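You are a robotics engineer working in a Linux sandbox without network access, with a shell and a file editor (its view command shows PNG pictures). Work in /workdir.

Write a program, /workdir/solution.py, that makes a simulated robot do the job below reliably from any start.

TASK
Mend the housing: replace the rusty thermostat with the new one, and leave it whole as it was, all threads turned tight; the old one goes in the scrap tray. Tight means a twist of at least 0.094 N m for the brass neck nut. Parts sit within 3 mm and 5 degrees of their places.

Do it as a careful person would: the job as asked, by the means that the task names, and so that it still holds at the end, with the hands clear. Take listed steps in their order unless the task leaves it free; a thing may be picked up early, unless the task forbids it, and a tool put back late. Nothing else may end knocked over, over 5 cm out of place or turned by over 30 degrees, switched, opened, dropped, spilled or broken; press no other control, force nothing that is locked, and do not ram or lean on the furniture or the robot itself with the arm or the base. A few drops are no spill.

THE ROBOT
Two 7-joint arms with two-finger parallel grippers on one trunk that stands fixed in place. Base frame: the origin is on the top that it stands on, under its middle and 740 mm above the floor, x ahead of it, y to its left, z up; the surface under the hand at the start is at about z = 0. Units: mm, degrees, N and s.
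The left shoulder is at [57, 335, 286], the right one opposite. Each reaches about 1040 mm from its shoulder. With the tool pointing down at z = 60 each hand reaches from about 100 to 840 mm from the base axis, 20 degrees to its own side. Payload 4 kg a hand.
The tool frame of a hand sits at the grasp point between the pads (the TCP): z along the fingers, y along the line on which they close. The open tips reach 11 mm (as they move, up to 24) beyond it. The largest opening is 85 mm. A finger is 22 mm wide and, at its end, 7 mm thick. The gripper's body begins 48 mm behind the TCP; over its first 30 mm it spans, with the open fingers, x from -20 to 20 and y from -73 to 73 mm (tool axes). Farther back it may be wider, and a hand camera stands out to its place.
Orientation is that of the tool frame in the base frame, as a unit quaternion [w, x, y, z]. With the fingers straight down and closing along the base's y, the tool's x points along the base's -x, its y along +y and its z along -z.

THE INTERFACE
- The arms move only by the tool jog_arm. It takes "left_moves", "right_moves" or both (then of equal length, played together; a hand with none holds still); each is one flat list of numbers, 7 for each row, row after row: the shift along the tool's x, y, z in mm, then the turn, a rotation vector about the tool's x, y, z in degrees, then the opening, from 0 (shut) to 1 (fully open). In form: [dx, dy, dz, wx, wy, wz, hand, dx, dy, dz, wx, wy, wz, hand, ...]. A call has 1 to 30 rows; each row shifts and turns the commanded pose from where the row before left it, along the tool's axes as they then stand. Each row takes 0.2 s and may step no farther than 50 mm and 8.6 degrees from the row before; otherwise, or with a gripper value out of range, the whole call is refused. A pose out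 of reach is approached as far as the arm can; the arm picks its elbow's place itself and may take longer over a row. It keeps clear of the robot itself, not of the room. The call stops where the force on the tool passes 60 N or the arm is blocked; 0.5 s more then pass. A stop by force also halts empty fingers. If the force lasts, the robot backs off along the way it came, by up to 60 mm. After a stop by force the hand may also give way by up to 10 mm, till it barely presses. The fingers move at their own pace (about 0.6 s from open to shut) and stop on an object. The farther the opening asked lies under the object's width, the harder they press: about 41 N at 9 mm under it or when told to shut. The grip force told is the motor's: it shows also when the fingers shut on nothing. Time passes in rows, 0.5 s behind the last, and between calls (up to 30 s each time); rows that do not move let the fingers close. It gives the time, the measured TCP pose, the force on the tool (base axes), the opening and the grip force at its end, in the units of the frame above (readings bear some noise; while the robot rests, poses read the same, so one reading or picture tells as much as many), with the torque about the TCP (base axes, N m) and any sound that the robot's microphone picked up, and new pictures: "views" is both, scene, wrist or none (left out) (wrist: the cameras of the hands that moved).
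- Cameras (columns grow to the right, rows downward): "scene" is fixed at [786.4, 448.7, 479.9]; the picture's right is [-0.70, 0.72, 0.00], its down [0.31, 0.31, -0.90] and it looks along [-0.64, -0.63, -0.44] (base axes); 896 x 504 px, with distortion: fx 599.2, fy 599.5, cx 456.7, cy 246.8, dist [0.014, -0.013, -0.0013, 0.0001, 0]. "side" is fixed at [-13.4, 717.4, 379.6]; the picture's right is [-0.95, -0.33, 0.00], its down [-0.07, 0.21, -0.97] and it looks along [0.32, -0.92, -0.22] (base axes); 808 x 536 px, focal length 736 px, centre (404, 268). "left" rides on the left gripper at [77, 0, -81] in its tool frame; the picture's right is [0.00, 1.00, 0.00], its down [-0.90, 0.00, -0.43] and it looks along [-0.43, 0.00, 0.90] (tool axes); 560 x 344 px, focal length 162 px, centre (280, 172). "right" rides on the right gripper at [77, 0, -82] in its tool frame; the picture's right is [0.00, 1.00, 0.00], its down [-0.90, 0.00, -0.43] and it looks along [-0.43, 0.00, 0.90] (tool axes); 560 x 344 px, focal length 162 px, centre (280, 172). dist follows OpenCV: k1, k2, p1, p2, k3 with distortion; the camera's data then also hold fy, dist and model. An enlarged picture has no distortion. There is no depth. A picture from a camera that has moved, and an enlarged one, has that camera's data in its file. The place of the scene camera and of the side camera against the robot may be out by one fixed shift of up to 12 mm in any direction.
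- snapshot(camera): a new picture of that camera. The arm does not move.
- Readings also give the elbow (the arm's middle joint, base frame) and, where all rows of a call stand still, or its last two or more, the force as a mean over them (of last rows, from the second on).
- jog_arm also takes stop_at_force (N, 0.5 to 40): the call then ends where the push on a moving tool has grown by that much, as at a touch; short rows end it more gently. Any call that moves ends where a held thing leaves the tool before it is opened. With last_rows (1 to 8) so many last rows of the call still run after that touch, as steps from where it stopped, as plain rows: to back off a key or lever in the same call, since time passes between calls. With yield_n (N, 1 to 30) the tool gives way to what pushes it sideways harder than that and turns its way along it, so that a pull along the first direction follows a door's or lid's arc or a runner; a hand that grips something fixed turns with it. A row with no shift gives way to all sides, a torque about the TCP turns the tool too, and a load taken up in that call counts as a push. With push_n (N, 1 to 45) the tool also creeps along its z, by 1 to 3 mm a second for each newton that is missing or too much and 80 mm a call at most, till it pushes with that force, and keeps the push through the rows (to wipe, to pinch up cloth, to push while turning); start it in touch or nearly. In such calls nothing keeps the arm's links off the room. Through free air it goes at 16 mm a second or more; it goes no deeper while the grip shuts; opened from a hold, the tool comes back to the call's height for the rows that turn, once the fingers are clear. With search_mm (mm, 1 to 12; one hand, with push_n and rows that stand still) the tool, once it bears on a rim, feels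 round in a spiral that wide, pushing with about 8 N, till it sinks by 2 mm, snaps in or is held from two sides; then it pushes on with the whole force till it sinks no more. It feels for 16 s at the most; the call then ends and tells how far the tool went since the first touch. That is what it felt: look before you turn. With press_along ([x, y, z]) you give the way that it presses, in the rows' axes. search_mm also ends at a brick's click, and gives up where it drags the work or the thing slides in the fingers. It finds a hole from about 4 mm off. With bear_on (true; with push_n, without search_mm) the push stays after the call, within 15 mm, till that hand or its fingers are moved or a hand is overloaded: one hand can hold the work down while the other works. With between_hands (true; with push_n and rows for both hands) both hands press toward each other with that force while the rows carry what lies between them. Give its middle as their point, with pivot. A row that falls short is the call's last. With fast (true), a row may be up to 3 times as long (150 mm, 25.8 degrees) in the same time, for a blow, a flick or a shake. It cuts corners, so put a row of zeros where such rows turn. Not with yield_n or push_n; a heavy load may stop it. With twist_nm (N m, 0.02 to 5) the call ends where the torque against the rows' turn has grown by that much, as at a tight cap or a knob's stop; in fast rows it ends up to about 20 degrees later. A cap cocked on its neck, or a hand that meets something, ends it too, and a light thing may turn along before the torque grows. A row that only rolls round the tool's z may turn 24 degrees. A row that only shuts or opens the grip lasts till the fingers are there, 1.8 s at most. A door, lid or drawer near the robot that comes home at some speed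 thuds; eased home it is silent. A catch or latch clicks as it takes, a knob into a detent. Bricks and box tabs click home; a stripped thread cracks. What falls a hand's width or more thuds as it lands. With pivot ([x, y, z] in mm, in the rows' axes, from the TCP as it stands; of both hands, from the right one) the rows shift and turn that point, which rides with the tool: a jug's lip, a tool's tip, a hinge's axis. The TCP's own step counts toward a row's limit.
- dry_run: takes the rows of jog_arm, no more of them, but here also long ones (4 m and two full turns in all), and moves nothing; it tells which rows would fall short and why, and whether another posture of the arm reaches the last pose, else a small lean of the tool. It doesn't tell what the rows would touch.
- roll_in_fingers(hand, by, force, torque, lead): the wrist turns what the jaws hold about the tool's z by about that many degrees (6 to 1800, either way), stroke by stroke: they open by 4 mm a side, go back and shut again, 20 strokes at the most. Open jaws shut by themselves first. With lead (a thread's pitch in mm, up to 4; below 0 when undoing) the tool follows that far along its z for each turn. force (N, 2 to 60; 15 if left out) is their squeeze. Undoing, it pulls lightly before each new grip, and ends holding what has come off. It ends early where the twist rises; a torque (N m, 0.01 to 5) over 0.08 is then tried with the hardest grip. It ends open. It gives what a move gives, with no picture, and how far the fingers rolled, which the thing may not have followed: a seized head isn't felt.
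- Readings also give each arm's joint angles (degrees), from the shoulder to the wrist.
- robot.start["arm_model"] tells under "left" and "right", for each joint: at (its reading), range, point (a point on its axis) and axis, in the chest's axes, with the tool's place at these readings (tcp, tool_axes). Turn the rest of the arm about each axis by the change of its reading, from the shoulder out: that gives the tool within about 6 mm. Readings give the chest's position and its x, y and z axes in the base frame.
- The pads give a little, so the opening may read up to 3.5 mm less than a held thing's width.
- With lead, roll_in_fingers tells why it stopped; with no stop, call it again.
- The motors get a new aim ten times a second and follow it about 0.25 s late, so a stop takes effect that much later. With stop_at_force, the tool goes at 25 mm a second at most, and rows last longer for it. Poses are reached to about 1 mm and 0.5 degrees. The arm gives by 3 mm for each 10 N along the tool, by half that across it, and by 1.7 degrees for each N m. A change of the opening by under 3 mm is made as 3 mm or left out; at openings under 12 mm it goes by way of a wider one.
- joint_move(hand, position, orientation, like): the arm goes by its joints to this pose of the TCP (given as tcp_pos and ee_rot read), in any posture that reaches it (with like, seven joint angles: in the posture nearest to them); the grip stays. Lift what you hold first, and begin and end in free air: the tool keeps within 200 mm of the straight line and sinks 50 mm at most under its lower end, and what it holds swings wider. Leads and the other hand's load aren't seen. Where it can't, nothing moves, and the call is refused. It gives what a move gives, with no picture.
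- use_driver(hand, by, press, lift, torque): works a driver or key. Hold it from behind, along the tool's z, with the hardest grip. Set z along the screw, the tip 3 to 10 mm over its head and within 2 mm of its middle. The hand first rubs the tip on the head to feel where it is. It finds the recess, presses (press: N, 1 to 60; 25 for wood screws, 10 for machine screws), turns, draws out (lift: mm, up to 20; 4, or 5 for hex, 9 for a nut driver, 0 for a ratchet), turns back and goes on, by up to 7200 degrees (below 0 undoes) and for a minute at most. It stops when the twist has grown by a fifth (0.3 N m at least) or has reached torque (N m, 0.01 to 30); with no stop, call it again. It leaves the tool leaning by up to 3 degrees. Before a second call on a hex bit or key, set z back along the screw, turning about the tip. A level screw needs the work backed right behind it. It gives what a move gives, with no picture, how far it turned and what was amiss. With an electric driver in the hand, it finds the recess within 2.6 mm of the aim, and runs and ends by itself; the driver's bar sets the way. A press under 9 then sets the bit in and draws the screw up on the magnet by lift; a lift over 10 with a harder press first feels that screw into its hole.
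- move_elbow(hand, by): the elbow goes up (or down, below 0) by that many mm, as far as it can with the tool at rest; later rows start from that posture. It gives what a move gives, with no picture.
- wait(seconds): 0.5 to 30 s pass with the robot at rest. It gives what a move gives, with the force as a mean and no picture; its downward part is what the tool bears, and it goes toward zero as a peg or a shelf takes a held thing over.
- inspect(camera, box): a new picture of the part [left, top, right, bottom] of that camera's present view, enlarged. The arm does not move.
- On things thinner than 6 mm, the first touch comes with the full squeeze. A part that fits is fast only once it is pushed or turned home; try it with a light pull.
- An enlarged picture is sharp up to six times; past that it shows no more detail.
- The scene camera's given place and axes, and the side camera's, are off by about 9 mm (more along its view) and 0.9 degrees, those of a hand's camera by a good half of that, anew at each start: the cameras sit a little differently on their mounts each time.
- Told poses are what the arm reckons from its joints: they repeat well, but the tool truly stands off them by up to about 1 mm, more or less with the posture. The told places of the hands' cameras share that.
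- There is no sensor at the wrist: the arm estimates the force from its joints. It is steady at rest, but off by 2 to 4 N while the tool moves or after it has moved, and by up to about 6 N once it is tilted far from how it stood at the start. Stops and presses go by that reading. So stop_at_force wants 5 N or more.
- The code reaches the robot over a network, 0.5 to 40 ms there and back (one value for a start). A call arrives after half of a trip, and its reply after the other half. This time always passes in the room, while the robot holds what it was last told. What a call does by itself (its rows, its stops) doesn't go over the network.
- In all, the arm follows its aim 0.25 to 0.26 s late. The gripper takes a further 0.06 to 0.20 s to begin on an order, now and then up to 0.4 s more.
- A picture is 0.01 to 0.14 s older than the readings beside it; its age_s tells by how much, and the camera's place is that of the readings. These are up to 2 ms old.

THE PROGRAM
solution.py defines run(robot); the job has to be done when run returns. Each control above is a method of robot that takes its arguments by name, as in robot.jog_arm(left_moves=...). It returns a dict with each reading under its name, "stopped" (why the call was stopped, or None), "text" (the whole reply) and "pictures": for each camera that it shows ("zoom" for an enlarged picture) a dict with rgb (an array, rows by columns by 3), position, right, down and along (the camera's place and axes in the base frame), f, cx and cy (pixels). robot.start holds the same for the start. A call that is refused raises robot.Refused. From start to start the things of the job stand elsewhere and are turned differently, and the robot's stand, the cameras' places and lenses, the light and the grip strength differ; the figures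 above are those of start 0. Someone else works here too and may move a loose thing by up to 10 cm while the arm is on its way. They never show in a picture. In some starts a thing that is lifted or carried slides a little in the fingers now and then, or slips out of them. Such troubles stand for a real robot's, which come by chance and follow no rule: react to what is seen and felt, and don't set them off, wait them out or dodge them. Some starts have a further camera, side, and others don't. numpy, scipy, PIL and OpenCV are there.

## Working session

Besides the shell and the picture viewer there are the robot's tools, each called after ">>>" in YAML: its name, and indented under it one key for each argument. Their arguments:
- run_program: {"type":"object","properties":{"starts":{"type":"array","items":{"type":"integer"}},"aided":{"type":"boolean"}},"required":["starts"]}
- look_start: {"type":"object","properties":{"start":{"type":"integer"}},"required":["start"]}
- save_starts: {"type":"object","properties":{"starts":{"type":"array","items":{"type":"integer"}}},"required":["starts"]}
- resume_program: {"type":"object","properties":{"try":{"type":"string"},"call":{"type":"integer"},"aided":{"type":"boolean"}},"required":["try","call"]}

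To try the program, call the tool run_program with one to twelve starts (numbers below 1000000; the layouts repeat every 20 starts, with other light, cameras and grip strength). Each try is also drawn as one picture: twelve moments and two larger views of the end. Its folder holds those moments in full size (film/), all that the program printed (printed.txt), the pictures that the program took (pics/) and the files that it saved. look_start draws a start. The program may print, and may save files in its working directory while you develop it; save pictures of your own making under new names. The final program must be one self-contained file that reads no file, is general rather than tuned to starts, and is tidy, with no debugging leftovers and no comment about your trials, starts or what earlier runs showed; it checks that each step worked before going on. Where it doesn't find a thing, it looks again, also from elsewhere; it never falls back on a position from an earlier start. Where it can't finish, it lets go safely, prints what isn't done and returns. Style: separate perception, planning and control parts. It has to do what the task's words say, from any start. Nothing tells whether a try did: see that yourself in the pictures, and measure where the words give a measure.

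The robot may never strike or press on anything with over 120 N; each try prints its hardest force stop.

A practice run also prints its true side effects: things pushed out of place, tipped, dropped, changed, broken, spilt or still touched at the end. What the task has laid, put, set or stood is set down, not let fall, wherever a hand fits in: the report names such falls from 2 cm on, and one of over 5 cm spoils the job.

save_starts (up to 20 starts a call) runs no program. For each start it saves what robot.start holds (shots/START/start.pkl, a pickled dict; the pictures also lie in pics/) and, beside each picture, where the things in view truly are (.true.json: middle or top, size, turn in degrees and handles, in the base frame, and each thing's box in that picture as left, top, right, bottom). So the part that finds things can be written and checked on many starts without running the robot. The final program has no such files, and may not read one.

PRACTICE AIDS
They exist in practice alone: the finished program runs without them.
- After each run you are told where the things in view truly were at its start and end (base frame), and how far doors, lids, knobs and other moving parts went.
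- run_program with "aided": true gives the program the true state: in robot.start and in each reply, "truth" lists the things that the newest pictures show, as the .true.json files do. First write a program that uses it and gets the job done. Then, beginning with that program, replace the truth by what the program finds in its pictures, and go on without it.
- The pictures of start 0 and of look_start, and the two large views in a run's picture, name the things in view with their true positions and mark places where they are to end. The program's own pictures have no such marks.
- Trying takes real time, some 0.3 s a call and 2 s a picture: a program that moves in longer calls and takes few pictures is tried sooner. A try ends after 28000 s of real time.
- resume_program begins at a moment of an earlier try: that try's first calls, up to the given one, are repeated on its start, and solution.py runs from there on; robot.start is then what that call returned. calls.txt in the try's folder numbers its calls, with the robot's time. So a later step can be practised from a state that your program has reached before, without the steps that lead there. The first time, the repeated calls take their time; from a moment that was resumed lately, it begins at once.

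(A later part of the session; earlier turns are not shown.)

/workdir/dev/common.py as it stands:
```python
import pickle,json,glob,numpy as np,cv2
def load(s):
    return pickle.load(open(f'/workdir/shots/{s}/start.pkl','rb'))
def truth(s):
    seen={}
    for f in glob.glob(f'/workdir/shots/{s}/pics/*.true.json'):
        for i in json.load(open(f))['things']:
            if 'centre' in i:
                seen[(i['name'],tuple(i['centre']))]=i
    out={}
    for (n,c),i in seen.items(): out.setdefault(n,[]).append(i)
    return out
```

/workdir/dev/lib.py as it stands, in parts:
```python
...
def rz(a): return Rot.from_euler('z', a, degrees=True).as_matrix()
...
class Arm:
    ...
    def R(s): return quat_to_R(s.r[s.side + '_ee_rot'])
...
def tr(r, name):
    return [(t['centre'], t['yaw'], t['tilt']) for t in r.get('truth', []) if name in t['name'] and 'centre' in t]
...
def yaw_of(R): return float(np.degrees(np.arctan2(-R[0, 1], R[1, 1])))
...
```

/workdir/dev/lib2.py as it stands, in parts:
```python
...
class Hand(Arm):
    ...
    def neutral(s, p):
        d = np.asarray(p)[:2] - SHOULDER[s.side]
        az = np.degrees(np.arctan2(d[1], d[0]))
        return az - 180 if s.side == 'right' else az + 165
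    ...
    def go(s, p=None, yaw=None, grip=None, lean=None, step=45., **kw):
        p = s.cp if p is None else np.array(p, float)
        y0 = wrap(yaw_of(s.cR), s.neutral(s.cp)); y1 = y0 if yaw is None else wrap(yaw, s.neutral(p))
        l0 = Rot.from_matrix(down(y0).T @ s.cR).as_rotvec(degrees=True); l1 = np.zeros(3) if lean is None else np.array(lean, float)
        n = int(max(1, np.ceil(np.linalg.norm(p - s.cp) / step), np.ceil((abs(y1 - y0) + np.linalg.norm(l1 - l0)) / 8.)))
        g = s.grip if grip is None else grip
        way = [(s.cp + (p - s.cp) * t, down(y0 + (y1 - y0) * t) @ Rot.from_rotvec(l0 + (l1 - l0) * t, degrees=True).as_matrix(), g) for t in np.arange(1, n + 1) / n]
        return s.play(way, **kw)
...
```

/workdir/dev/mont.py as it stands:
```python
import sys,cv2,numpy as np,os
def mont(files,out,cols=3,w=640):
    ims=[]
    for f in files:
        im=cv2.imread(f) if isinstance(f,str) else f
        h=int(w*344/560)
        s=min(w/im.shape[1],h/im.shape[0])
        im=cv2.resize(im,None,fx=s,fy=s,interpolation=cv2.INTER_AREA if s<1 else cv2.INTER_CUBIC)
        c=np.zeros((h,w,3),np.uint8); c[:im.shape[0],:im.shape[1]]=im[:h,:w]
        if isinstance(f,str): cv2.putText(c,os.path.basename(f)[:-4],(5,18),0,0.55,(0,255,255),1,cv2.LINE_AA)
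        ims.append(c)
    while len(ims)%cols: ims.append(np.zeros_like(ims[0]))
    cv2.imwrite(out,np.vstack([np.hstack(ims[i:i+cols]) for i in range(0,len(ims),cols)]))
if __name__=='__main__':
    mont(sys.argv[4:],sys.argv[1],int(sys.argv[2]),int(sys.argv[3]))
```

>>> run_program:
  starts: [0,6,9,11,17,22,35,53]
  aided: true

```text
start 0: the program ran to its end; ended at 61 s after 50 calls; force stops 0; side effects: none; picture: runs/011_start0/film.png
truly, at the start (base frame, mm): new thermostat middle [397.0, 87.0, 35.0], turned -8.0 degrees; outlet neck middle [218.0, 20.0, 107.0], turned -90.0 degrees; brass neck nut middle [217.0, 75.0, 81.0], turned -90.0 degrees; brass neck nut middle [217.0, -35.0, 81.0], turned -90.0 degrees; scrap tray top [340.0, -185.0, 16.0], turned -90.0 degrees; thermostat leaflet middle [550.0, 20.0, 133.0], turned -90.0 degrees; scrap tray middle [340.0, -185.0, 26.0], turned -90.0 degrees; water housing middle [217.0, 20.0, 49.0], turned -90.0 degrees; thermostat job board middle [290.0, 20.0, 20.0], turned -90.0 degrees
truly, at the end (base frame, mm): new thermostat middle [397.0, 87.0, 35.0], turned -8.0 degrees; outlet neck middle [218.0, 20.0, 107.0], turned -90.0 degrees; brass neck nut middle [217.0, 75.0, 81.0], turned -90.0 degrees; brass neck nut middle [217.0, -35.0, 81.0], turned -90.0 degrees; scrap tray top [340.0, -185.0, 16.0], turned -90.0 degrees; thermostat leaflet middle [550.0, 20.0, 133.0], turned -90.0 degrees; thermostat job board middle [290.0, 20.0, 20.0], turned -90.0 degrees; water housing middle [217.0, 20.0, 49.0], turned -90.0 degrees; scrap tray middle [340.0, -185.0, 26.0], turned -90.0 degrees

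start 6: the program ran to its end; ended at 59 s after 50 calls; force stops 0; side effects: none; picture: runs/011_start6/film.png
truly, at the start (base frame, mm): new thermostat middle [415.0, 263.0, 36.0], turned -56.0 degrees; outlet neck middle [268.0, 20.0, 107.0], turned -90.0 degrees; brass neck nut middle [267.0, 75.0, 81.0], turned -90.0 degrees; brass neck nut middle [267.0, -35.0, 81.0], turned -90.0 degrees; scrap tray top [390.0, -185.0, 16.0], turned -90.0 degrees; scrap tray middle [390.0, -185.0, 26.0], turned -90.0 degrees; thermostat leaflet middle [600.0, 20.0, 133.0], turned -90.0 degrees; thermostat job board middle [340.0, 20.0, 20.0], turned -90.0 degrees; water housing middle [267.0, 20.0, 49.0], turned -90.0 degrees
truly, at the end (base frame, mm): new thermostat middle [415.0, 263.0, 36.0], turned -56.0 degrees; outlet neck middle [268.0, 20.0, 107.0], turned -90.0 degrees; brass neck nut middle [267.0, 75.0, 81.0], turned -90.0 degrees; brass neck nut middle [267.0, -35.0, 81.0], turned -90.0 degrees; scrap tray top [390.0, -185.0, 16.0], turned -90.0 degrees; thermostat job board middle [340.0, 20.0, 20.0], turned -90.0 degrees; thermostat leaflet middle [600.0, 20.0, 133.0], turned -90.0 degrees; water housing middle [267.0, 20.0, 49.0], turned -90.0 degrees

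start 9: the program ran to its end; ended at 64 s after 51 calls; force stops 0; side effects: none; picture: runs/011_start9/film.png
truly, at the start (base frame, mm): new thermostat middle [262.0, 58.0, 35.0], turned -147.0 degrees; outlet neck middle [530.0, -32.0, 107.0], turned 0.0 degrees; brass neck nut middle [475.0, -33.0, 81.0], turned 0.0 degrees; brass neck nut middle [585.0, -33.0, 81.0], turned 0.0 degrees; scrap tray top [735.0, 90.0, 16.0], turned 0.0 degrees; thermostat leaflet middle [530.0, 300.0, 133.0], turned 0.0 degrees; water housing middle [530.0, -33.0, 49.0], turned 0.0 degrees; thermostat job board middle [530.0, 40.0, 20.0], turned 0.0 degrees
truly, at the end (base frame, mm): new thermostat middle [262.0, 58.0, 35.0], turned -147.0 degrees; outlet neck middle [530.0, -32.0, 107.0], turned 0.0 degrees; brass neck nut middle [475.0, -33.0, 81.0], turned 0.0 degrees; brass neck nut middle [585.0, -33.0, 81.0], turned 0.0 degrees; scrap tray top [735.0, 90.0, 16.0], turned 0.0 degrees; thermostat job board middle [530.0, 40.0, 20.0], turned 0.0 degrees; water housing middle [530.0, -33.0, 49.0], turned 0.0 degrees; thermostat leaflet middle [530.0, 300.0, 133.0], turned 0.0 degrees

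start 11: the program ran to its end; ended at 57 s after 50 calls; force stops 0; side effects: none; picture: runs/011_start11/film.png
truly, at the start (base frame, mm): new thermostat middle [397.0, 285.0, 35.0], turned -162.0 degrees; outlet neck middle [218.0, 20.0, 107.0], turned -90.0 degrees; brass neck nut middle [217.0, 75.0, 81.0], turned -90.0 degrees; brass neck nut middle [217.0, -35.0, 81.0], turned -90.0 degrees; scrap tray top [340.0, -185.0, 16.0], turned -90.0 degrees; thermostat leaflet middle [550.0, 20.0, 133.0], turned -90.0 degrees; scrap tray middle [340.0, -185.0, 26.0], turned -90.0 degrees; water housing middle [217.0, 20.0, 49.0], turned -90.0 degrees; thermostat job board middle [290.0, 20.0, 20.0], turned -90.0 degrees
truly, at the end (base frame, mm): new thermostat middle [397.0, 285.0, 35.0], turned -162.0 degrees; outlet neck middle [218.0, 20.0, 107.0], turned -90.0 degrees; brass neck nut middle [217.0, 75.0, 81.0], turned -90.0 degrees; brass neck nut middle [217.0, -35.0, 81.0], turned -90.0 degrees; scrap tray top [340.0, -185.0, 16.0], turned -90.0 degrees

start 17: the program ran to its end; ended at 61 s after 50 calls; force stops 0; side effects: none; picture: runs/011_start17/film.png
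truly, at the start (base frame, mm): new thermostat middle [408.0, 222.0, 36.0], turned -77.0 degrees; outlet neck middle [218.0, 20.0, 107.0], turned -90.0 degrees; brass neck nut middle [217.0, 75.0, 81.0], turned -90.0 degrees; brass neck nut middle [217.0, -35.0, 81.0], turned -90.0 degrees; scrap tray top [340.0, -185.0, 16.0], turned -90.0 degrees; scrap tray middle [340.0, -185.0, 26.0], turned -90.0 degrees; thermostat leaflet middle [550.0, 20.0, 133.0], turned -90.0 degrees; water housing middle [217.0, 20.0, 49.0], turned -90.0 degrees; thermostat job board middle [290.0, 20.0, 20.0], turned -90.0 degrees
truly, at the end (base frame, mm): new thermostat middle [408.0, 222.0, 36.0], turned -77.0 degrees; outlet neck middle [218.0, 20.0, 107.0], turned -90.0 degrees; brass neck nut middle [217.0, 75.0, 81.0], turned -90.0 degrees; brass neck nut middle [217.0, -35.0, 81.0], turned -90.0 degrees; scrap tray top [340.0, -185.0, 16.0], turned -90.0 degrees; thermostat leaflet middle [550.0, 20.0, 133.0], turned -90.0 degrees; thermostat job board middle [290.0, 20.0, 20.0], turned -90.0 degrees; water housing middle [217.0, 20.0, 49.0], turned -90.0 degrees

start 22: the program ran to its end; ended at 57 s after 50 calls; force stops 0; side effects: none; picture: runs/011_start22/film.png
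truly, at the start (base frame, mm): new thermostat middle [395.0, 79.0, 35.0], turned 177.0 degrees; outlet neck middle [268.0, 20.0, 107.0], turned -90.0 degrees; brass neck nut middle [267.0, 75.0, 81.0], turned -90.0 degrees; brass neck nut middle [267.0, -35.0, 81.0], turned -90.0 degrees; scrap tray top [390.0, -185.0, 16.0], turned -90.0 degrees; scrap tray middle [390.0, -185.0, 26.0], turned -90.0 degrees; thermostat leaflet middle [600.0, 20.0, 133.0], turned -90.0 degrees; thermostat job board middle [340.0, 20.0, 20.0], turned -90.0 degrees; water housing middle [267.0, 20.0, 49.0], turned -90.0 degrees
truly, at the end (base frame, mm): new thermostat middle [395.0, 79.0, 35.0], turned 177.0 degrees; outlet neck middle [268.0, 20.0, 107.0], turned -90.0 degrees; brass neck nut middle [267.0, 75.0, 81.0], turned -90.0 degrees; brass neck nut middle [267.0, -35.0, 81.0], turned -90.0 degrees; scrap tray top [390.0, -185.0, 16.0], turned -90.0 degrees; thermostat job board middle [340.0, 20.0, 20.0], turned -90.0 degrees; water housing middle [267.0, 20.0, 49.0], turned -90.0 degrees; thermostat leaflet middle [600.0, 20.0, 133.0], turned -90.0 degrees; scrap tray middle [390.0, -185.0, 26.0], turned -90.0 degrees

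start 35: the program ran to its end; ended at 63 s after 50 calls; force stops 0; side effects: none; picture: runs/011_start35/film.png
truly, at the start (base frame, mm): new thermostat middle [436.0, 287.0, 35.0], turned 103.0 degrees; outlet neck middle [218.0, 20.0, 107.0], turned -90.0 degrees; brass neck nut middle [217.0, 75.0, 81.0], turned -90.0 degrees; brass neck nut middle [217.0, -35.0, 81.0], turned -90.0 degrees; scrap tray top [340.0, -185.0, 16.0], turned -90.0 degrees; scrap tray middle [340.0, -185.0, 26.0], turned -90.0 degrees; thermostat leaflet middle [550.0, 20.0, 133.0], turned -90.0 degrees; thermostat job board middle [290.0, 20.0, 20.0], turned -90.0 degrees; water housing middle [217.0, 20.0, 49.0], turned -90.0 degrees
truly, at the end (base frame, mm): new thermostat middle [436.0, 287.0, 35.0], turned 103.0 degrees; outlet neck middle [218.0, 20.0, 107.0], turned -90.0 degrees; brass neck nut middle [217.0, 75.0, 81.0], turned -90.0 degrees; brass neck nut middle [217.0, -35.0, 81.0], turned -90.0 degrees; scrap tray top [340.0, -185.0, 16.0], turned -90.0 degrees; thermostat leaflet middle [550.0, 20.0, 133.0], turned -90.0 degrees; thermostat job board middle [290.0, 20.0, 20.0], turned -90.0 degrees; water housing middle [217.0, 20.0, 49.0], turned -90.0 degrees

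start 53: the program ran to its end; ended at 58 s after 50 calls; force stops 0; side effects: none; picture: runs/011_start53/film.png
truly, at the start (base frame, mm): new thermostat middle [346.0, 51.0, 35.0], turned 98.0 degrees; outlet neck middle [218.0, 20.0, 107.0], turned -90.0 degrees; brass neck nut middle [217.0, 75.0, 81.0], turned -90.0 degrees; brass neck nut middle [217.0, -35.0, 81.0], turned -90.0 degrees; scrap tray top [340.0, -185.0, 16.0], turned -90.0 degrees; thermostat leaflet middle [555.0, 18.0, 133.0], turned -89.0 degrees; scrap tray middle [340.0, -185.0, 26.0], turned -90.0 degrees; thermostat job board middle [290.0, 20.0, 20.0], turned -90.0 degrees; water housing middle [217.0, 20.0, 49.0], turned -90.0 degrees
truly, at the end (base frame, mm): new thermostat middle [346.0, 51.0, 35.0], turned 98.0 degrees; outlet neck middle [218.0, 20.0, 107.0], turned -90.0 degrees; brass neck nut middle [217.0, 75.0, 81.0], turned -90.0 degrees; brass neck nut middle [217.0, -35.0, 81.0], turned -90.0 degrees; scrap tray top [340.0, -185.0, 16.0], turned -90.0 degrees; thermostat job board middle [290.0, 20.0, 20.0], turned -90.0 degrees; water housing middle [217.0, 20.0, 49.0], turned -90.0 degrees; thermostat leaflet middle [555.0, 18.0, 133.0], turned -89.0 degrees; scrap tray middle [340.0, -185.0, 26.0], turned -90.0 degrees
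```

```bash
cd /workdir; ls -l --time-style=full-iso runs/011*/survey.png runs/011*/t2.png | awk '{print $7,$9}'
```

```text
08:23:28.169484322 runs/011_start0/survey.png
08:24:31.413486634 runs/011_start0/t2.png
08:24:13.849730705 runs/011_start11/survey.png
08:25:09.401488022 runs/011_start11/t2.png
08:23:25.457484223 runs/011_start17/survey.png
08:24:28.785486537 runs/011_start17/t2.png
08:24:13.997485997 runs/011_start22/survey.png
08:25:09.037488009 runs/011_start22/t2.png
08:23:27.881484312 runs/011_start35/survey.png
08:24:34.373486742 runs/011_start35/t2.png
08:24:15.161486040 runs/011_start53/survey.png
08:25:11.417488096 runs/011_start53/t2.png
08:23:29.493484370 runs/011_start6/survey.png
08:24:32.777486683 runs/011_start6/t2.png
08:24:13.589485982 runs/011_start9/survey.png
08:25:15.841488257 runs/011_start9/t2.png
```

```bash
cd /workdir/runs; python3 ../dev/mont.py /workdir/dev/m.png 4 480 011_start0/{survey,h0,h2,n1,f30,f100,tfar,t1}.png 011_start11/{survey,h1,n-1,f100}.png 011_start17/{h3,f60,t0,t2}.png 011_start9/{survey,n1,f100,t1}.png
```

```text
(no output)
```

View /workdir/dev/m.png

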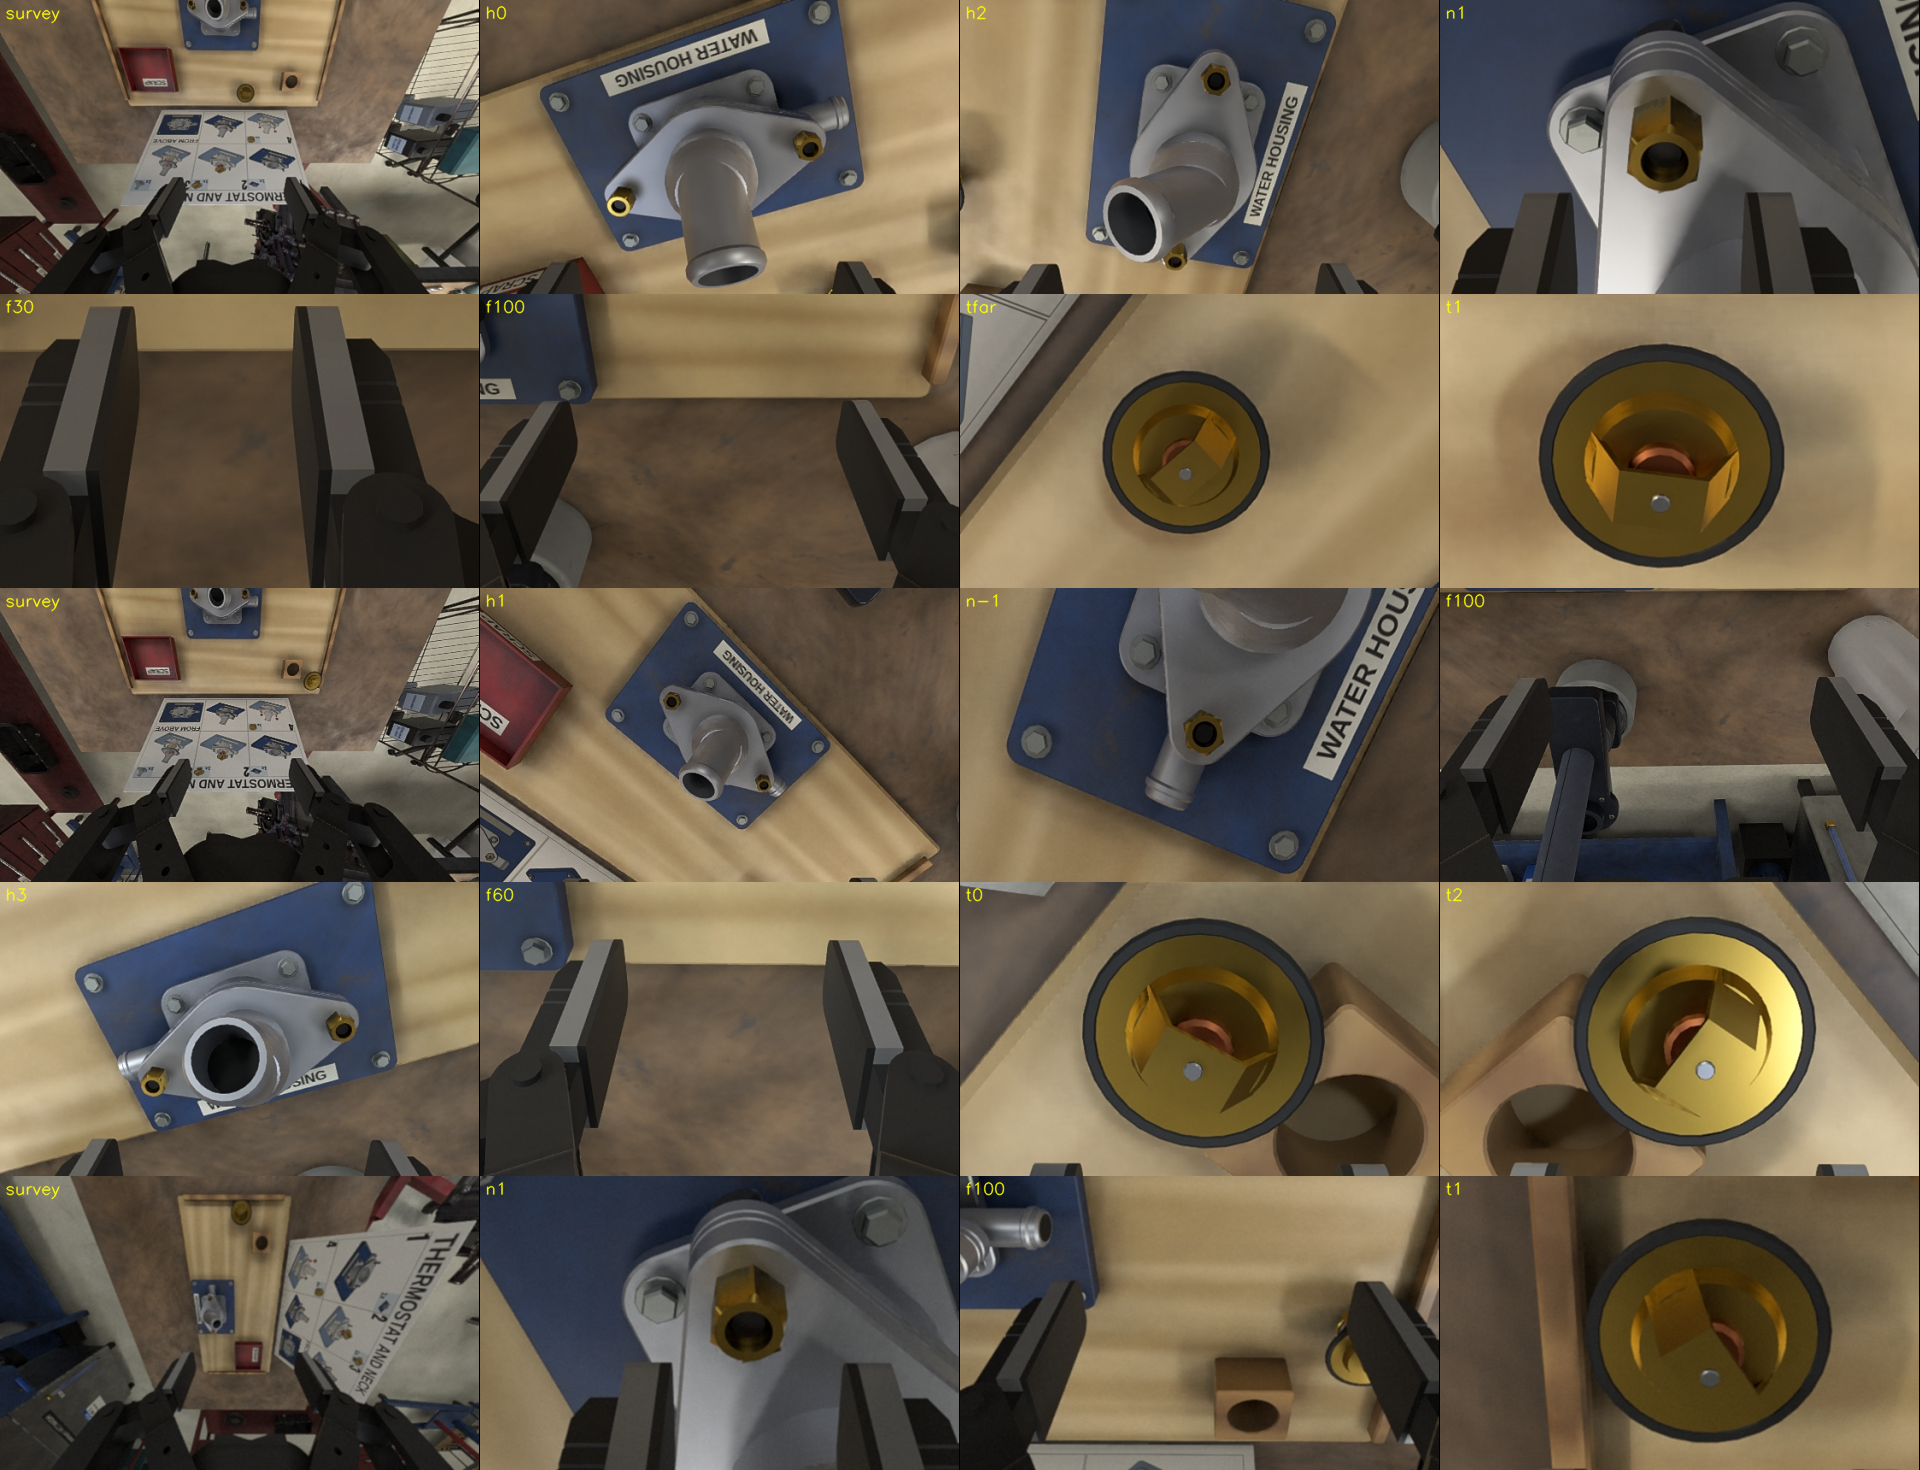

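```bash
cd /workdir/runs; python3 -c "
import pickle,sys,numpy as np
sys.path.insert(0,'../dev')
from lib import *
for s in (11,0,17):
  for n in 'survey h0 h1 h2 h3 h4 n1 n-1 f30 t0'.split():
    d=pickle.load(open(f'011_start{s}/{n}.pkl','rb')); R=d['R']
    print(s,n,d['tcp'],round(yaw_of(R),1),np.round(np.degrees(R[:2,2]),2),d['gap'],'cam in tool',np.round(R.T@(d['position']-d['tcp']),1), np.round(R.T@d['along'],4),d['f'],d['cx'],d['cy'])
"; head -8 011_start11/calls.txt; head -8 011_start0/calls.txt
```

```text
11 survey [440.1  61.2 399.8] 0.1 [-0.    0.23] 85.2 cam in tool [ 77.5  -0.6 -81.9] [-0.4293 -0.0017  0.9032] 162.4 280.0 172.0
11 h0 [217.3  19.3 311.6] -18.1 [ 0.08 -0.24] 85.2 cam in tool [ 76.8  -0.5 -81.9] [-0.43   -0.0015  0.9027] 410.8 280.0 270.6
11 h1 [217.8  19.7 311.3] 42.3 [ 0.12 -0.32] 85.2 cam in tool [ 77.6  -0.1 -81.4] [-4.307e-01 -9.000e-04  9.025e-01] 413.5 277.5 270.0
11 h2 [217.3  19.4 311.3] 102.2 [ 0.2  -0.31] 85.2 cam in tool [ 77.3   0.1 -81.9] [-4.292e-01  1.000e-04  9.032e-01] 413.5 280.0 267.5
11 h3 [217.5  19.4 311.2] 162.1 [ 0.4  -0.41] 85.2 cam in tool [ 77.2   0.4 -81.7] [-0.4309  0.001   0.9023] 410.8 282.5 265.6
11 h4 [217.6  19.4 311.4] -137.5 [ 0.17 -0.43] 85.2 cam in tool [ 76.4   0.4 -81.8] [-4.317e-01 -9.000e-04  9.021e-01] 413.5 285.1 270.0
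11 n1 [218.9  16.2 313.3] 68.3 [ 0.33 -0.89] 25.1 cam in tool [ 77.5   0.2 -81.8] [-4.304e-01 -5.000e-04  9.026e-01] 980.3 334.3 525.1
11 n-1 [218.3 126.5 311.2] 112.3 [-0.   -0.83] 25.1 cam in tool [ 77.2   0.6 -81.8] [-4.309e-01 -4.000e-04  9.024e-01] 980.3 219.6 519.0
11 f30 [210.2 -98.9 300.2] -179.8 [ 0.23 -0.57] 25.1 cam in tool [ 76.4   0.3 -81.7] [-0.4312 -0.      0.9022] 909.6 280.0 -122.0
11 t0 [397.4 337.  299.4] 130.3 [ 0.33 -0.66] 38.4 cam in tool [ 76.9   0.5 -81.5] [-4.296e-01  9.000e-04  9.030e-01] 980.3 183.4 506.9
0 survey [440.2  60.8 400.6] -0.0 [ 0.23 -0.11] 85.1 cam in tool [ 77.1   0.3 -81.9] [-0.4288  0.001   0.9034] 162.4 280.0 172.0
0 h0 [216.7  19.9 180.3] -17.9 [-0.11  0.02] 85.1 cam in tool [ 77.4   0.5 -81.9] [-0.4289 -0.      0.9034] 410.8 280.0 217.5
0 h1 [216.1  19.8 180.1] 41.8 [-0.23  0.28] 85.1 cam in tool [ 76.1   0.3 -81.7] [-0.4295 -0.      0.903 ] 413.5 282.5 216.5
0 h2 [216.5  19.8 180.8] 102.0 [ 0. -0.] 85.1 cam in tool [ 76.3   0.1 -81.6] [-0.4303  0.0018  0.9027] 413.5 282.5 219.1
0 h3 [216.6  19.8 180.9] 161.9 [ 0.23 -0.04] 85.1 cam in tool [ 76.4  -0.3 -81.8] [-4.309e-01  4.000e-04  9.024e-01] 413.5 282.5 219.1
0 h4 [216.8  20.1 180.5] -138.1 [-0.04  0.11] 85.1 cam in tool [ 77.   -0.8 -81.8] [-0.4304  0.0016  0.9026] 413.5 280.0 219.1
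0 n1 [216.7 -35.  135.2] 68.0 [-0.16  0.03] 25.9 cam in tool [ 76.3   0.5 -82. ] [-0.4294  0.0023  0.9032] 980.3 286.0 78.5
0 n-1 [217.   74.8 135.3] 111.9 [-0.25  0.03] 25.9 cam in tool [ 75.9   0.3 -82.4] [-0.4289 -0.      0.9033] 988.7 286.1 80.7
0 f30 [ 206.8 -149.3  120.2] 179.9 [0.11 0.11] 25.9 cam in tool [ 76.6  -0.8 -81.7] [-0.4314  0.0022  0.9021] 909.6 280.0 -122.0
0 t0 [396.7  87.  124.7] 130.1 [-0.26 -0.01] 38.4 cam in tool [ 75.7  -0.3 -82.1] [-4.300e-01  7.000e-04  9.029e-01] 988.7 286.1 196.3
17 survey [439.7  59.3 399.7] 0.1 [-0.11  0.11] 85.1 cam in tool [ 77.1  -0.6 -81.7] [-4.299e-01 -7.000e-04  9.029e-01] 162.4 280.0 172.0
17 h0 [217.2  19.9 179.9] -18.1 [ 0.23 -0.04] 85.1 cam in tool [ 76.8  -0.7 -82. ] [-4.295e-01 -3.000e-04  9.031e-01] 413.5 282.5 219.1
17 h1 [217.5  20.  180.5] 41.9 [ 0.19 -0.17] 85.1 cam in tool [ 77.5  -0.5 -81.9] [-0.4289  0.0017  0.9033] 413.5 280.0 219.1
17 h2 [216.6  19.9 179.9] 101.9 [-0.18  0.14] 85.1 cam in tool [ 77.5   0.7 -81.5] [-4.300e-01  2.000e-04  9.028e-01] 413.5 282.5 219.1
17 h3 [216.8  20.2 180.1] 162.1 [-0.23  0.04] 85.1 cam in tool [ 76.8   0.6 -81.7] [-0.4299  0.0014  0.9028] 413.5 280.0 219.1
17 h4 [216.9  20.1 180.3] -138.1 [0. 0.] 85.1 cam in tool [ 76.2   0.5 -81.6] [-4.316e-01  7.000e-04  9.021e-01] 413.5 280.0 219.1
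17 n1 [216.9 -35.2 134.3] 68.0 [0.03 0.16] 25.7 cam in tool [ 77.8  -0.1 -81.7] [-4.294e-01  8.000e-04  9.031e-01] 988.7 286.1 74.6
17 n-1 [217.2  74.9 134.7] 111.8 [0.13 0.19] 25.7 cam in tool [ 77.3   0.5 -81.8] [-4.288e-01  5.000e-04  9.035e-01] 980.3 280.0 78.5
17 f30 [ 207.4 -148.6  119.8] -179.8 [-0.11 -0.  ] 25.7 cam in tool [ 76.5   0.8 -81.6] [-4.305e-01  4.000e-04  9.026e-01] 909.6 280.0 -122.0
17 t0 [408.2 222.1 124.4] 130.1 [ 0.1  -0.05] 38.9 cam in tool [ 77.4   0.4 -81.9] [-0.4296  0.002   0.903 ] 988.7 280.0 190.3
1 6.6 s jog_arm
2 11.3 s jog_arm
3 13.5 s jog_arm
4 13.5 s snapshot
5 15.3 s jog_arm
6 16.0 s jog_arm
7 16.7 s jog_arm
8 16.7 s inspect
1 6.6 s jog_arm
2 11.3 s jog_arm
3 13.4 s jog_arm
4 13.5 s snapshot
5 15.3 s jog_arm
6 17.4 s jog_arm
7 18.1 s jog_arm
8 18.1 s inspect
```

View /workdir/runs/011_start11/film.png

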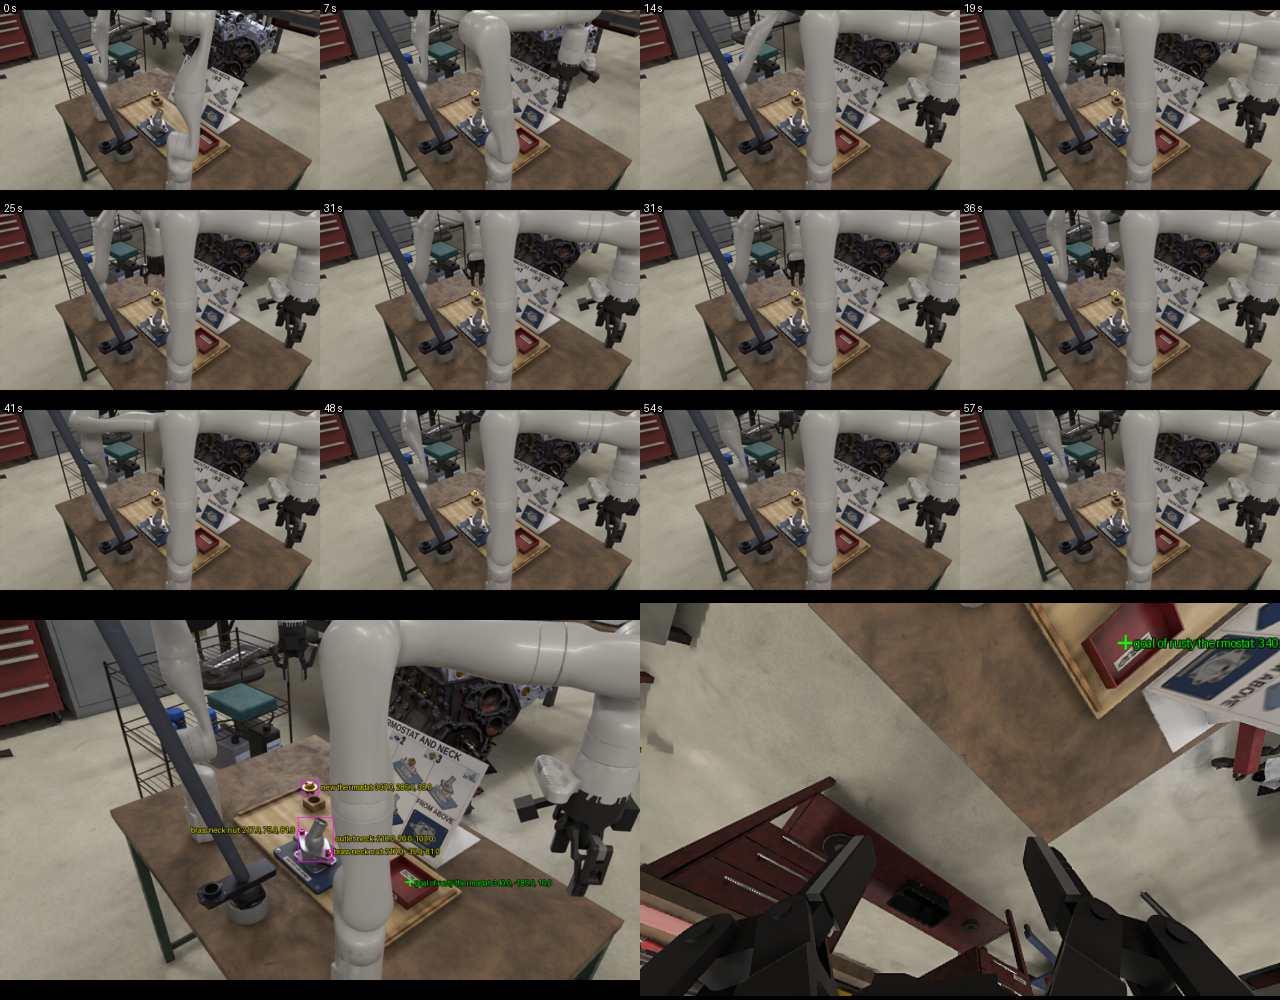

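```bash
cd /workdir; python3 - <<'EOF'
import sys; sys.path.insert(0,'dev')
from common import *
for s in range(20):
    d=load(s); print(s,d['left_joint angles'],d['left_elbow'],d['right_joint angles'],d['right_elbow'])
EOF
cat > dev/e11.py <<'EOF'
def run(robot):
    L = Hand(robot, 'left'); Rh = Hand(robot, 'right')
    (c, hy, _), = tr(robot.start, 'water housing'); H = rz(hy); O = np.array([c[0], c[1], 0.])
    W = lambda x, y, z: O + H @ [x, y, z]
    def tell(): print(L.r['stopped'], '|', ' '.join(l for l in L.r['text'].split('\n') if not l.startswith(('right_', 'chest', 'left_f', 'left_to', 'left_m'))))
    L.go([440, 60, 400], yaw=0); tell()
    n = L.neutral(O)
    L.go(W(0, 0, 330), yaw=n - 120); tell()
    print(robot.dry_run(left_moves=[0, 0, 150, 0, 0, 0, 1])['text'])
    L.go(W(0, 0, 180)); tell()
    L.r = robot.move_elbow(hand='left', by=-60); tell()
EOF
cat dev/lib.py dev/lib2.py dev/e11.py > solution.py
```

```text
0 [-33.3, 23.7, -79.2, 83.5, 23.1, 91.4, 135.8] [191.0, 429.0, 674.2] [10.2, 4.9, -24.9, 86.9, 2.1, 88.7, 145.0] [94.1, -329.9, 705.0]
1 [21.2, 1.5, -9.2, 84.0, 0.0, 94.7, 149.5] [71.0, 331.9, 705.9] [19.2, 10.1, -22.0, 83.0, 3.9, 87.6, 138.9] [129.0, -312.0, 699.9]
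2 [16.0, 7.6, -22.3, 82.6, 2.9, 90.3, 141.8] [112.9, 320.9, 702.8] [10.0, 5.3, -25.7, 85.5, 2.3, 89.7, 144.5] [96.9, -330.0, 705.0]
3 [27.9, -1.6, 0.0, 87.2, 0.0, 94.4, 152.1] [52.1, 340.1, 705.9] [-16.0, 18.2, -52.4, 87.4, 14.4, 81.6, 142.9] [179.1, -372.0, 687.0]
4 [-4.7, 4.4, -20.2, 93.9, 1.5, 81.9, 164.3] [90.1, 338.1, 706.0] [34.5, 6.1, 0.0, 79.3, 0.0, 94.5, 145.5] [99.9, -309.0, 703.9]
5 [-37.5, 26.8, -84.7, 89.7, 26.8, 87.8, 132.3] [199.1, 451.0, 663.9] [32.9, 4.5, -0.1, 80.1, 0.0, 95.4, 147.0] [91.1, -315.7, 705.1]
6 [-4.6, 12.3, -31.5, 90.5, 6.5, 79.0, 152.5] [146.0, 343.0, 697.9] [-8.0, 17.6, -44.8, 81.3, 12.3, 86.0, 143.7] [180.9, -354.2, 688.0]
7 [14.7, 7.5, -23.6, 81.5, 3.0, 91.6, 141.9] [112.0, 321.8, 702.9] [3.8, 17.7, -31.9, 80.0, 9.3, 84.8, 144.9] [185.0, -327.8, 688.0]
8 [-19.0, 17.8, -57.0, 81.0, 14.8, 89.1, 143.1] [174.0, 378.0, 688.1] [33.2, 7.6, -2.8, 75.3, 0.3, 97.1, 144.1] [109.1, -304.0, 703.1]
9 [2.7, 14.7, -28.2, 82.5, 6.9, 84.6, 149.1] [163.9, 331.0, 693.9] [-19.2, 18.3, -55.6, 88.5, 15.2, 81.2, 142.7] [178.0, -380.0, 686.9]
10 [-33.7, 23.9, -80.6, 81.7, 23.6, 93.7, 135.6] [191.2, 430.2, 672.9] [-11.1, 14.7, -42.8, 86.3, 10.0, 82.9, 148.0] [159.1, -356.8, 693.9]
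11 [130.1, -42.9, 77.8, 89.2, 42.3, 98.8, 131.5] [249.1, 538.9, 598.2] [34.3, 7.6, -1.8, 77.6, 0.2, 94.7, 144.0] [108.9, -302.9, 702.9]
12 [-34.5, 26.6, -82.7, 87.4, 26.5, 88.9, 132.1] [203.9, 442.0, 664.9] [11.7, 6.9, -26.1, 81.4, 3.0, 92.4, 142.5] [108.2, -325.9, 704.1]
13 [-19.0, 21.2, -60.9, 84.0, 18.5, 85.5, 138.3] [195.9, 385.9, 679.9] [-39.7, 19.6, -75.5, 93.6, 19.1, 81.7, 142.1] [158.1, -424.0, 683.9]
14 [26.7, -0.7, -2.0, 93.9, 0.0, 86.8, 151.3] [58.0, 337.0, 707.0] [-14.9, 18.7, -52.2, 86.4, 14.8, 82.3, 142.4] [184.1, -371.0, 685.9]
15 [129.3, -38.7, 65.8, 91.7, 35.9, 103.5, 120.3] [231.1, 525.0, 617.9] [-2.5, 17.3, -38.4, 80.2, 10.7, 86.2, 144.6] [181.1, -341.9, 689.0]
16 [-38.4, 30.1, -74.5, 84.9, 28.9, 86.8, 144.4] [215.0, 466.0, 652.9] [14.7, 8.8, -25.1, 84.5, 3.7, 87.5, 140.3] [120.9, -320.0, 701.7]
17 [26.3, -1.3, -1.7, 94.5, 0.0, 86.6, 151.9] [54.1, 339.1, 706.1] [13.9, 7.7, -24.7, 84.1, 3.4, 88.9, 141.6] [114.0, -322.9, 703.1]
18 [10.8, 4.9, -24.2, 86.6, 1.9, 88.7, 144.9] [93.9, 329.9, 705.0] [-28.2, 18.9, -66.4, 86.6, 17.4, 85.8, 141.7] [171.0, -400.0, 686.1]
19 [13.9, 6.9, -23.4, 85.7, 2.7, 88.0, 142.7] [108.1, 324.1, 704.0] [13.2, 7.7, -25.4, 86.5, 3.4, 86.5, 141.4] [114.2, -323.1, 702.8]
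```

>>> run_program:
  starts: [11]
  aided: true

```text
start 11: the program ran to its end; ended at 6 s after 5 calls; force stops 0; side effects: none; picture: runs/012_start11/film.png
truly, at the start (base frame, mm): new thermostat middle [397.0, 285.0, 35.0], turned -162.0 degrees; outlet neck middle [218.0, 20.0, 107.0], turned -90.0 degrees; brass neck nut middle [217.0, 75.0, 81.0], turned -90.0 degrees; brass neck nut middle [217.0, -35.0, 81.0], turned -90.0 degrees; scrap tray top [340.0, -185.0, 16.0], turned -90.0 degrees; thermostat leaflet middle [550.0, 20.0, 133.0], turned -90.0 degrees; scrap tray middle [340.0, -185.0, 26.0], turned -90.0 degrees; water housing middle [217.0, 20.0, 49.0], turned -90.0 degrees; thermostat job board middle [290.0, 20.0, 20.0], turned -90.0 degrees
truly, at the end (base frame, mm): new thermostat middle [397.0, 285.0, 35.0], turned -162.0 degrees; outlet neck middle [218.0, 20.0, 107.0], turned -90.0 degrees; brass neck nut middle [217.0, 75.0, 81.0], turned -90.0 degrees; brass neck nut middle [217.0, -35.0, 81.0], turned -90.0 degrees; scrap tray top [340.0, -185.0, 16.0], turned -90.0 degrees; water housing middle [217.0, 20.0, 49.0], turned -90.0 degrees; thermostat job board middle [290.0, 20.0, 20.0], turned -90.0 degrees; scrap tray middle [340.0, -185.0, 26.0], turned -90.0 degrees; thermostat leaflet middle [550.0, 20.0, 133.0], turned -90.0 degrees
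None | t: 2.4 left_tcp_pos: [439.9, 61.3, 400.0] left_ee_rot: [-0.001, 0.0, 1.0, -0.003] left_joint angles: [175.5, -41.8, 89.5, 64.7, 44.6, 108.6, 111.5] left_elbow: [335.8, 340.0, 603.9] left joints allow a turn about the tool's z of: [0.0, 0.0]
None | t: 4.3 left_tcp_pos: [217.1, 20.1, 330.4] left_ee_rot: [0.001, 0.156, 0.988, -0.001] left_joint angles: [175.2, -25.5, 86.0, 98.2, 25.7, 84.2, 105.6] left_elbow: [236.1, 333.0, 668.1] left joints allow a turn about the tool's z of: [70.0, -290.0]
left hand would fall short: row 1 (row 1: joint 1 at its end (1 is at the shoulder); short by 130.0 mm and 1.0 degrees; another posture of the arm reaches the last pose)
None | t: 5.0 left_tcp_pos: [218.4, 19.0, 311.4] left_ee_rot: [0.0, 0.155, 0.988, -0.002] left_joint angles: [175.7, -22.5, 91.7, 100.9, 22.9, 79.1, 109.5] left_elbow: [216.0, 329.9, 677.0] left hand out of reach, approached as far as the arm can: row 1 (row 1: joint 1 at its end (1 is at the shoulder); short by 19.0 mm and 0.0 degrees) left joints allow a turn about the tool's z of: [70.0, -290.0]
None | t: 5.8 left_tcp_pos: [218.2, 19.0, 311.3] left_ee_rot: [0.0, 0.156, 0.988, -0.002] left_joint angles: [175.7, -22.5, 91.7, 100.9, 22.9, 79.0, 109.5] left_elbow: [216.0, 329.9, 677.0] left hand out of reach, approached as far as the arm can: row 1
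```

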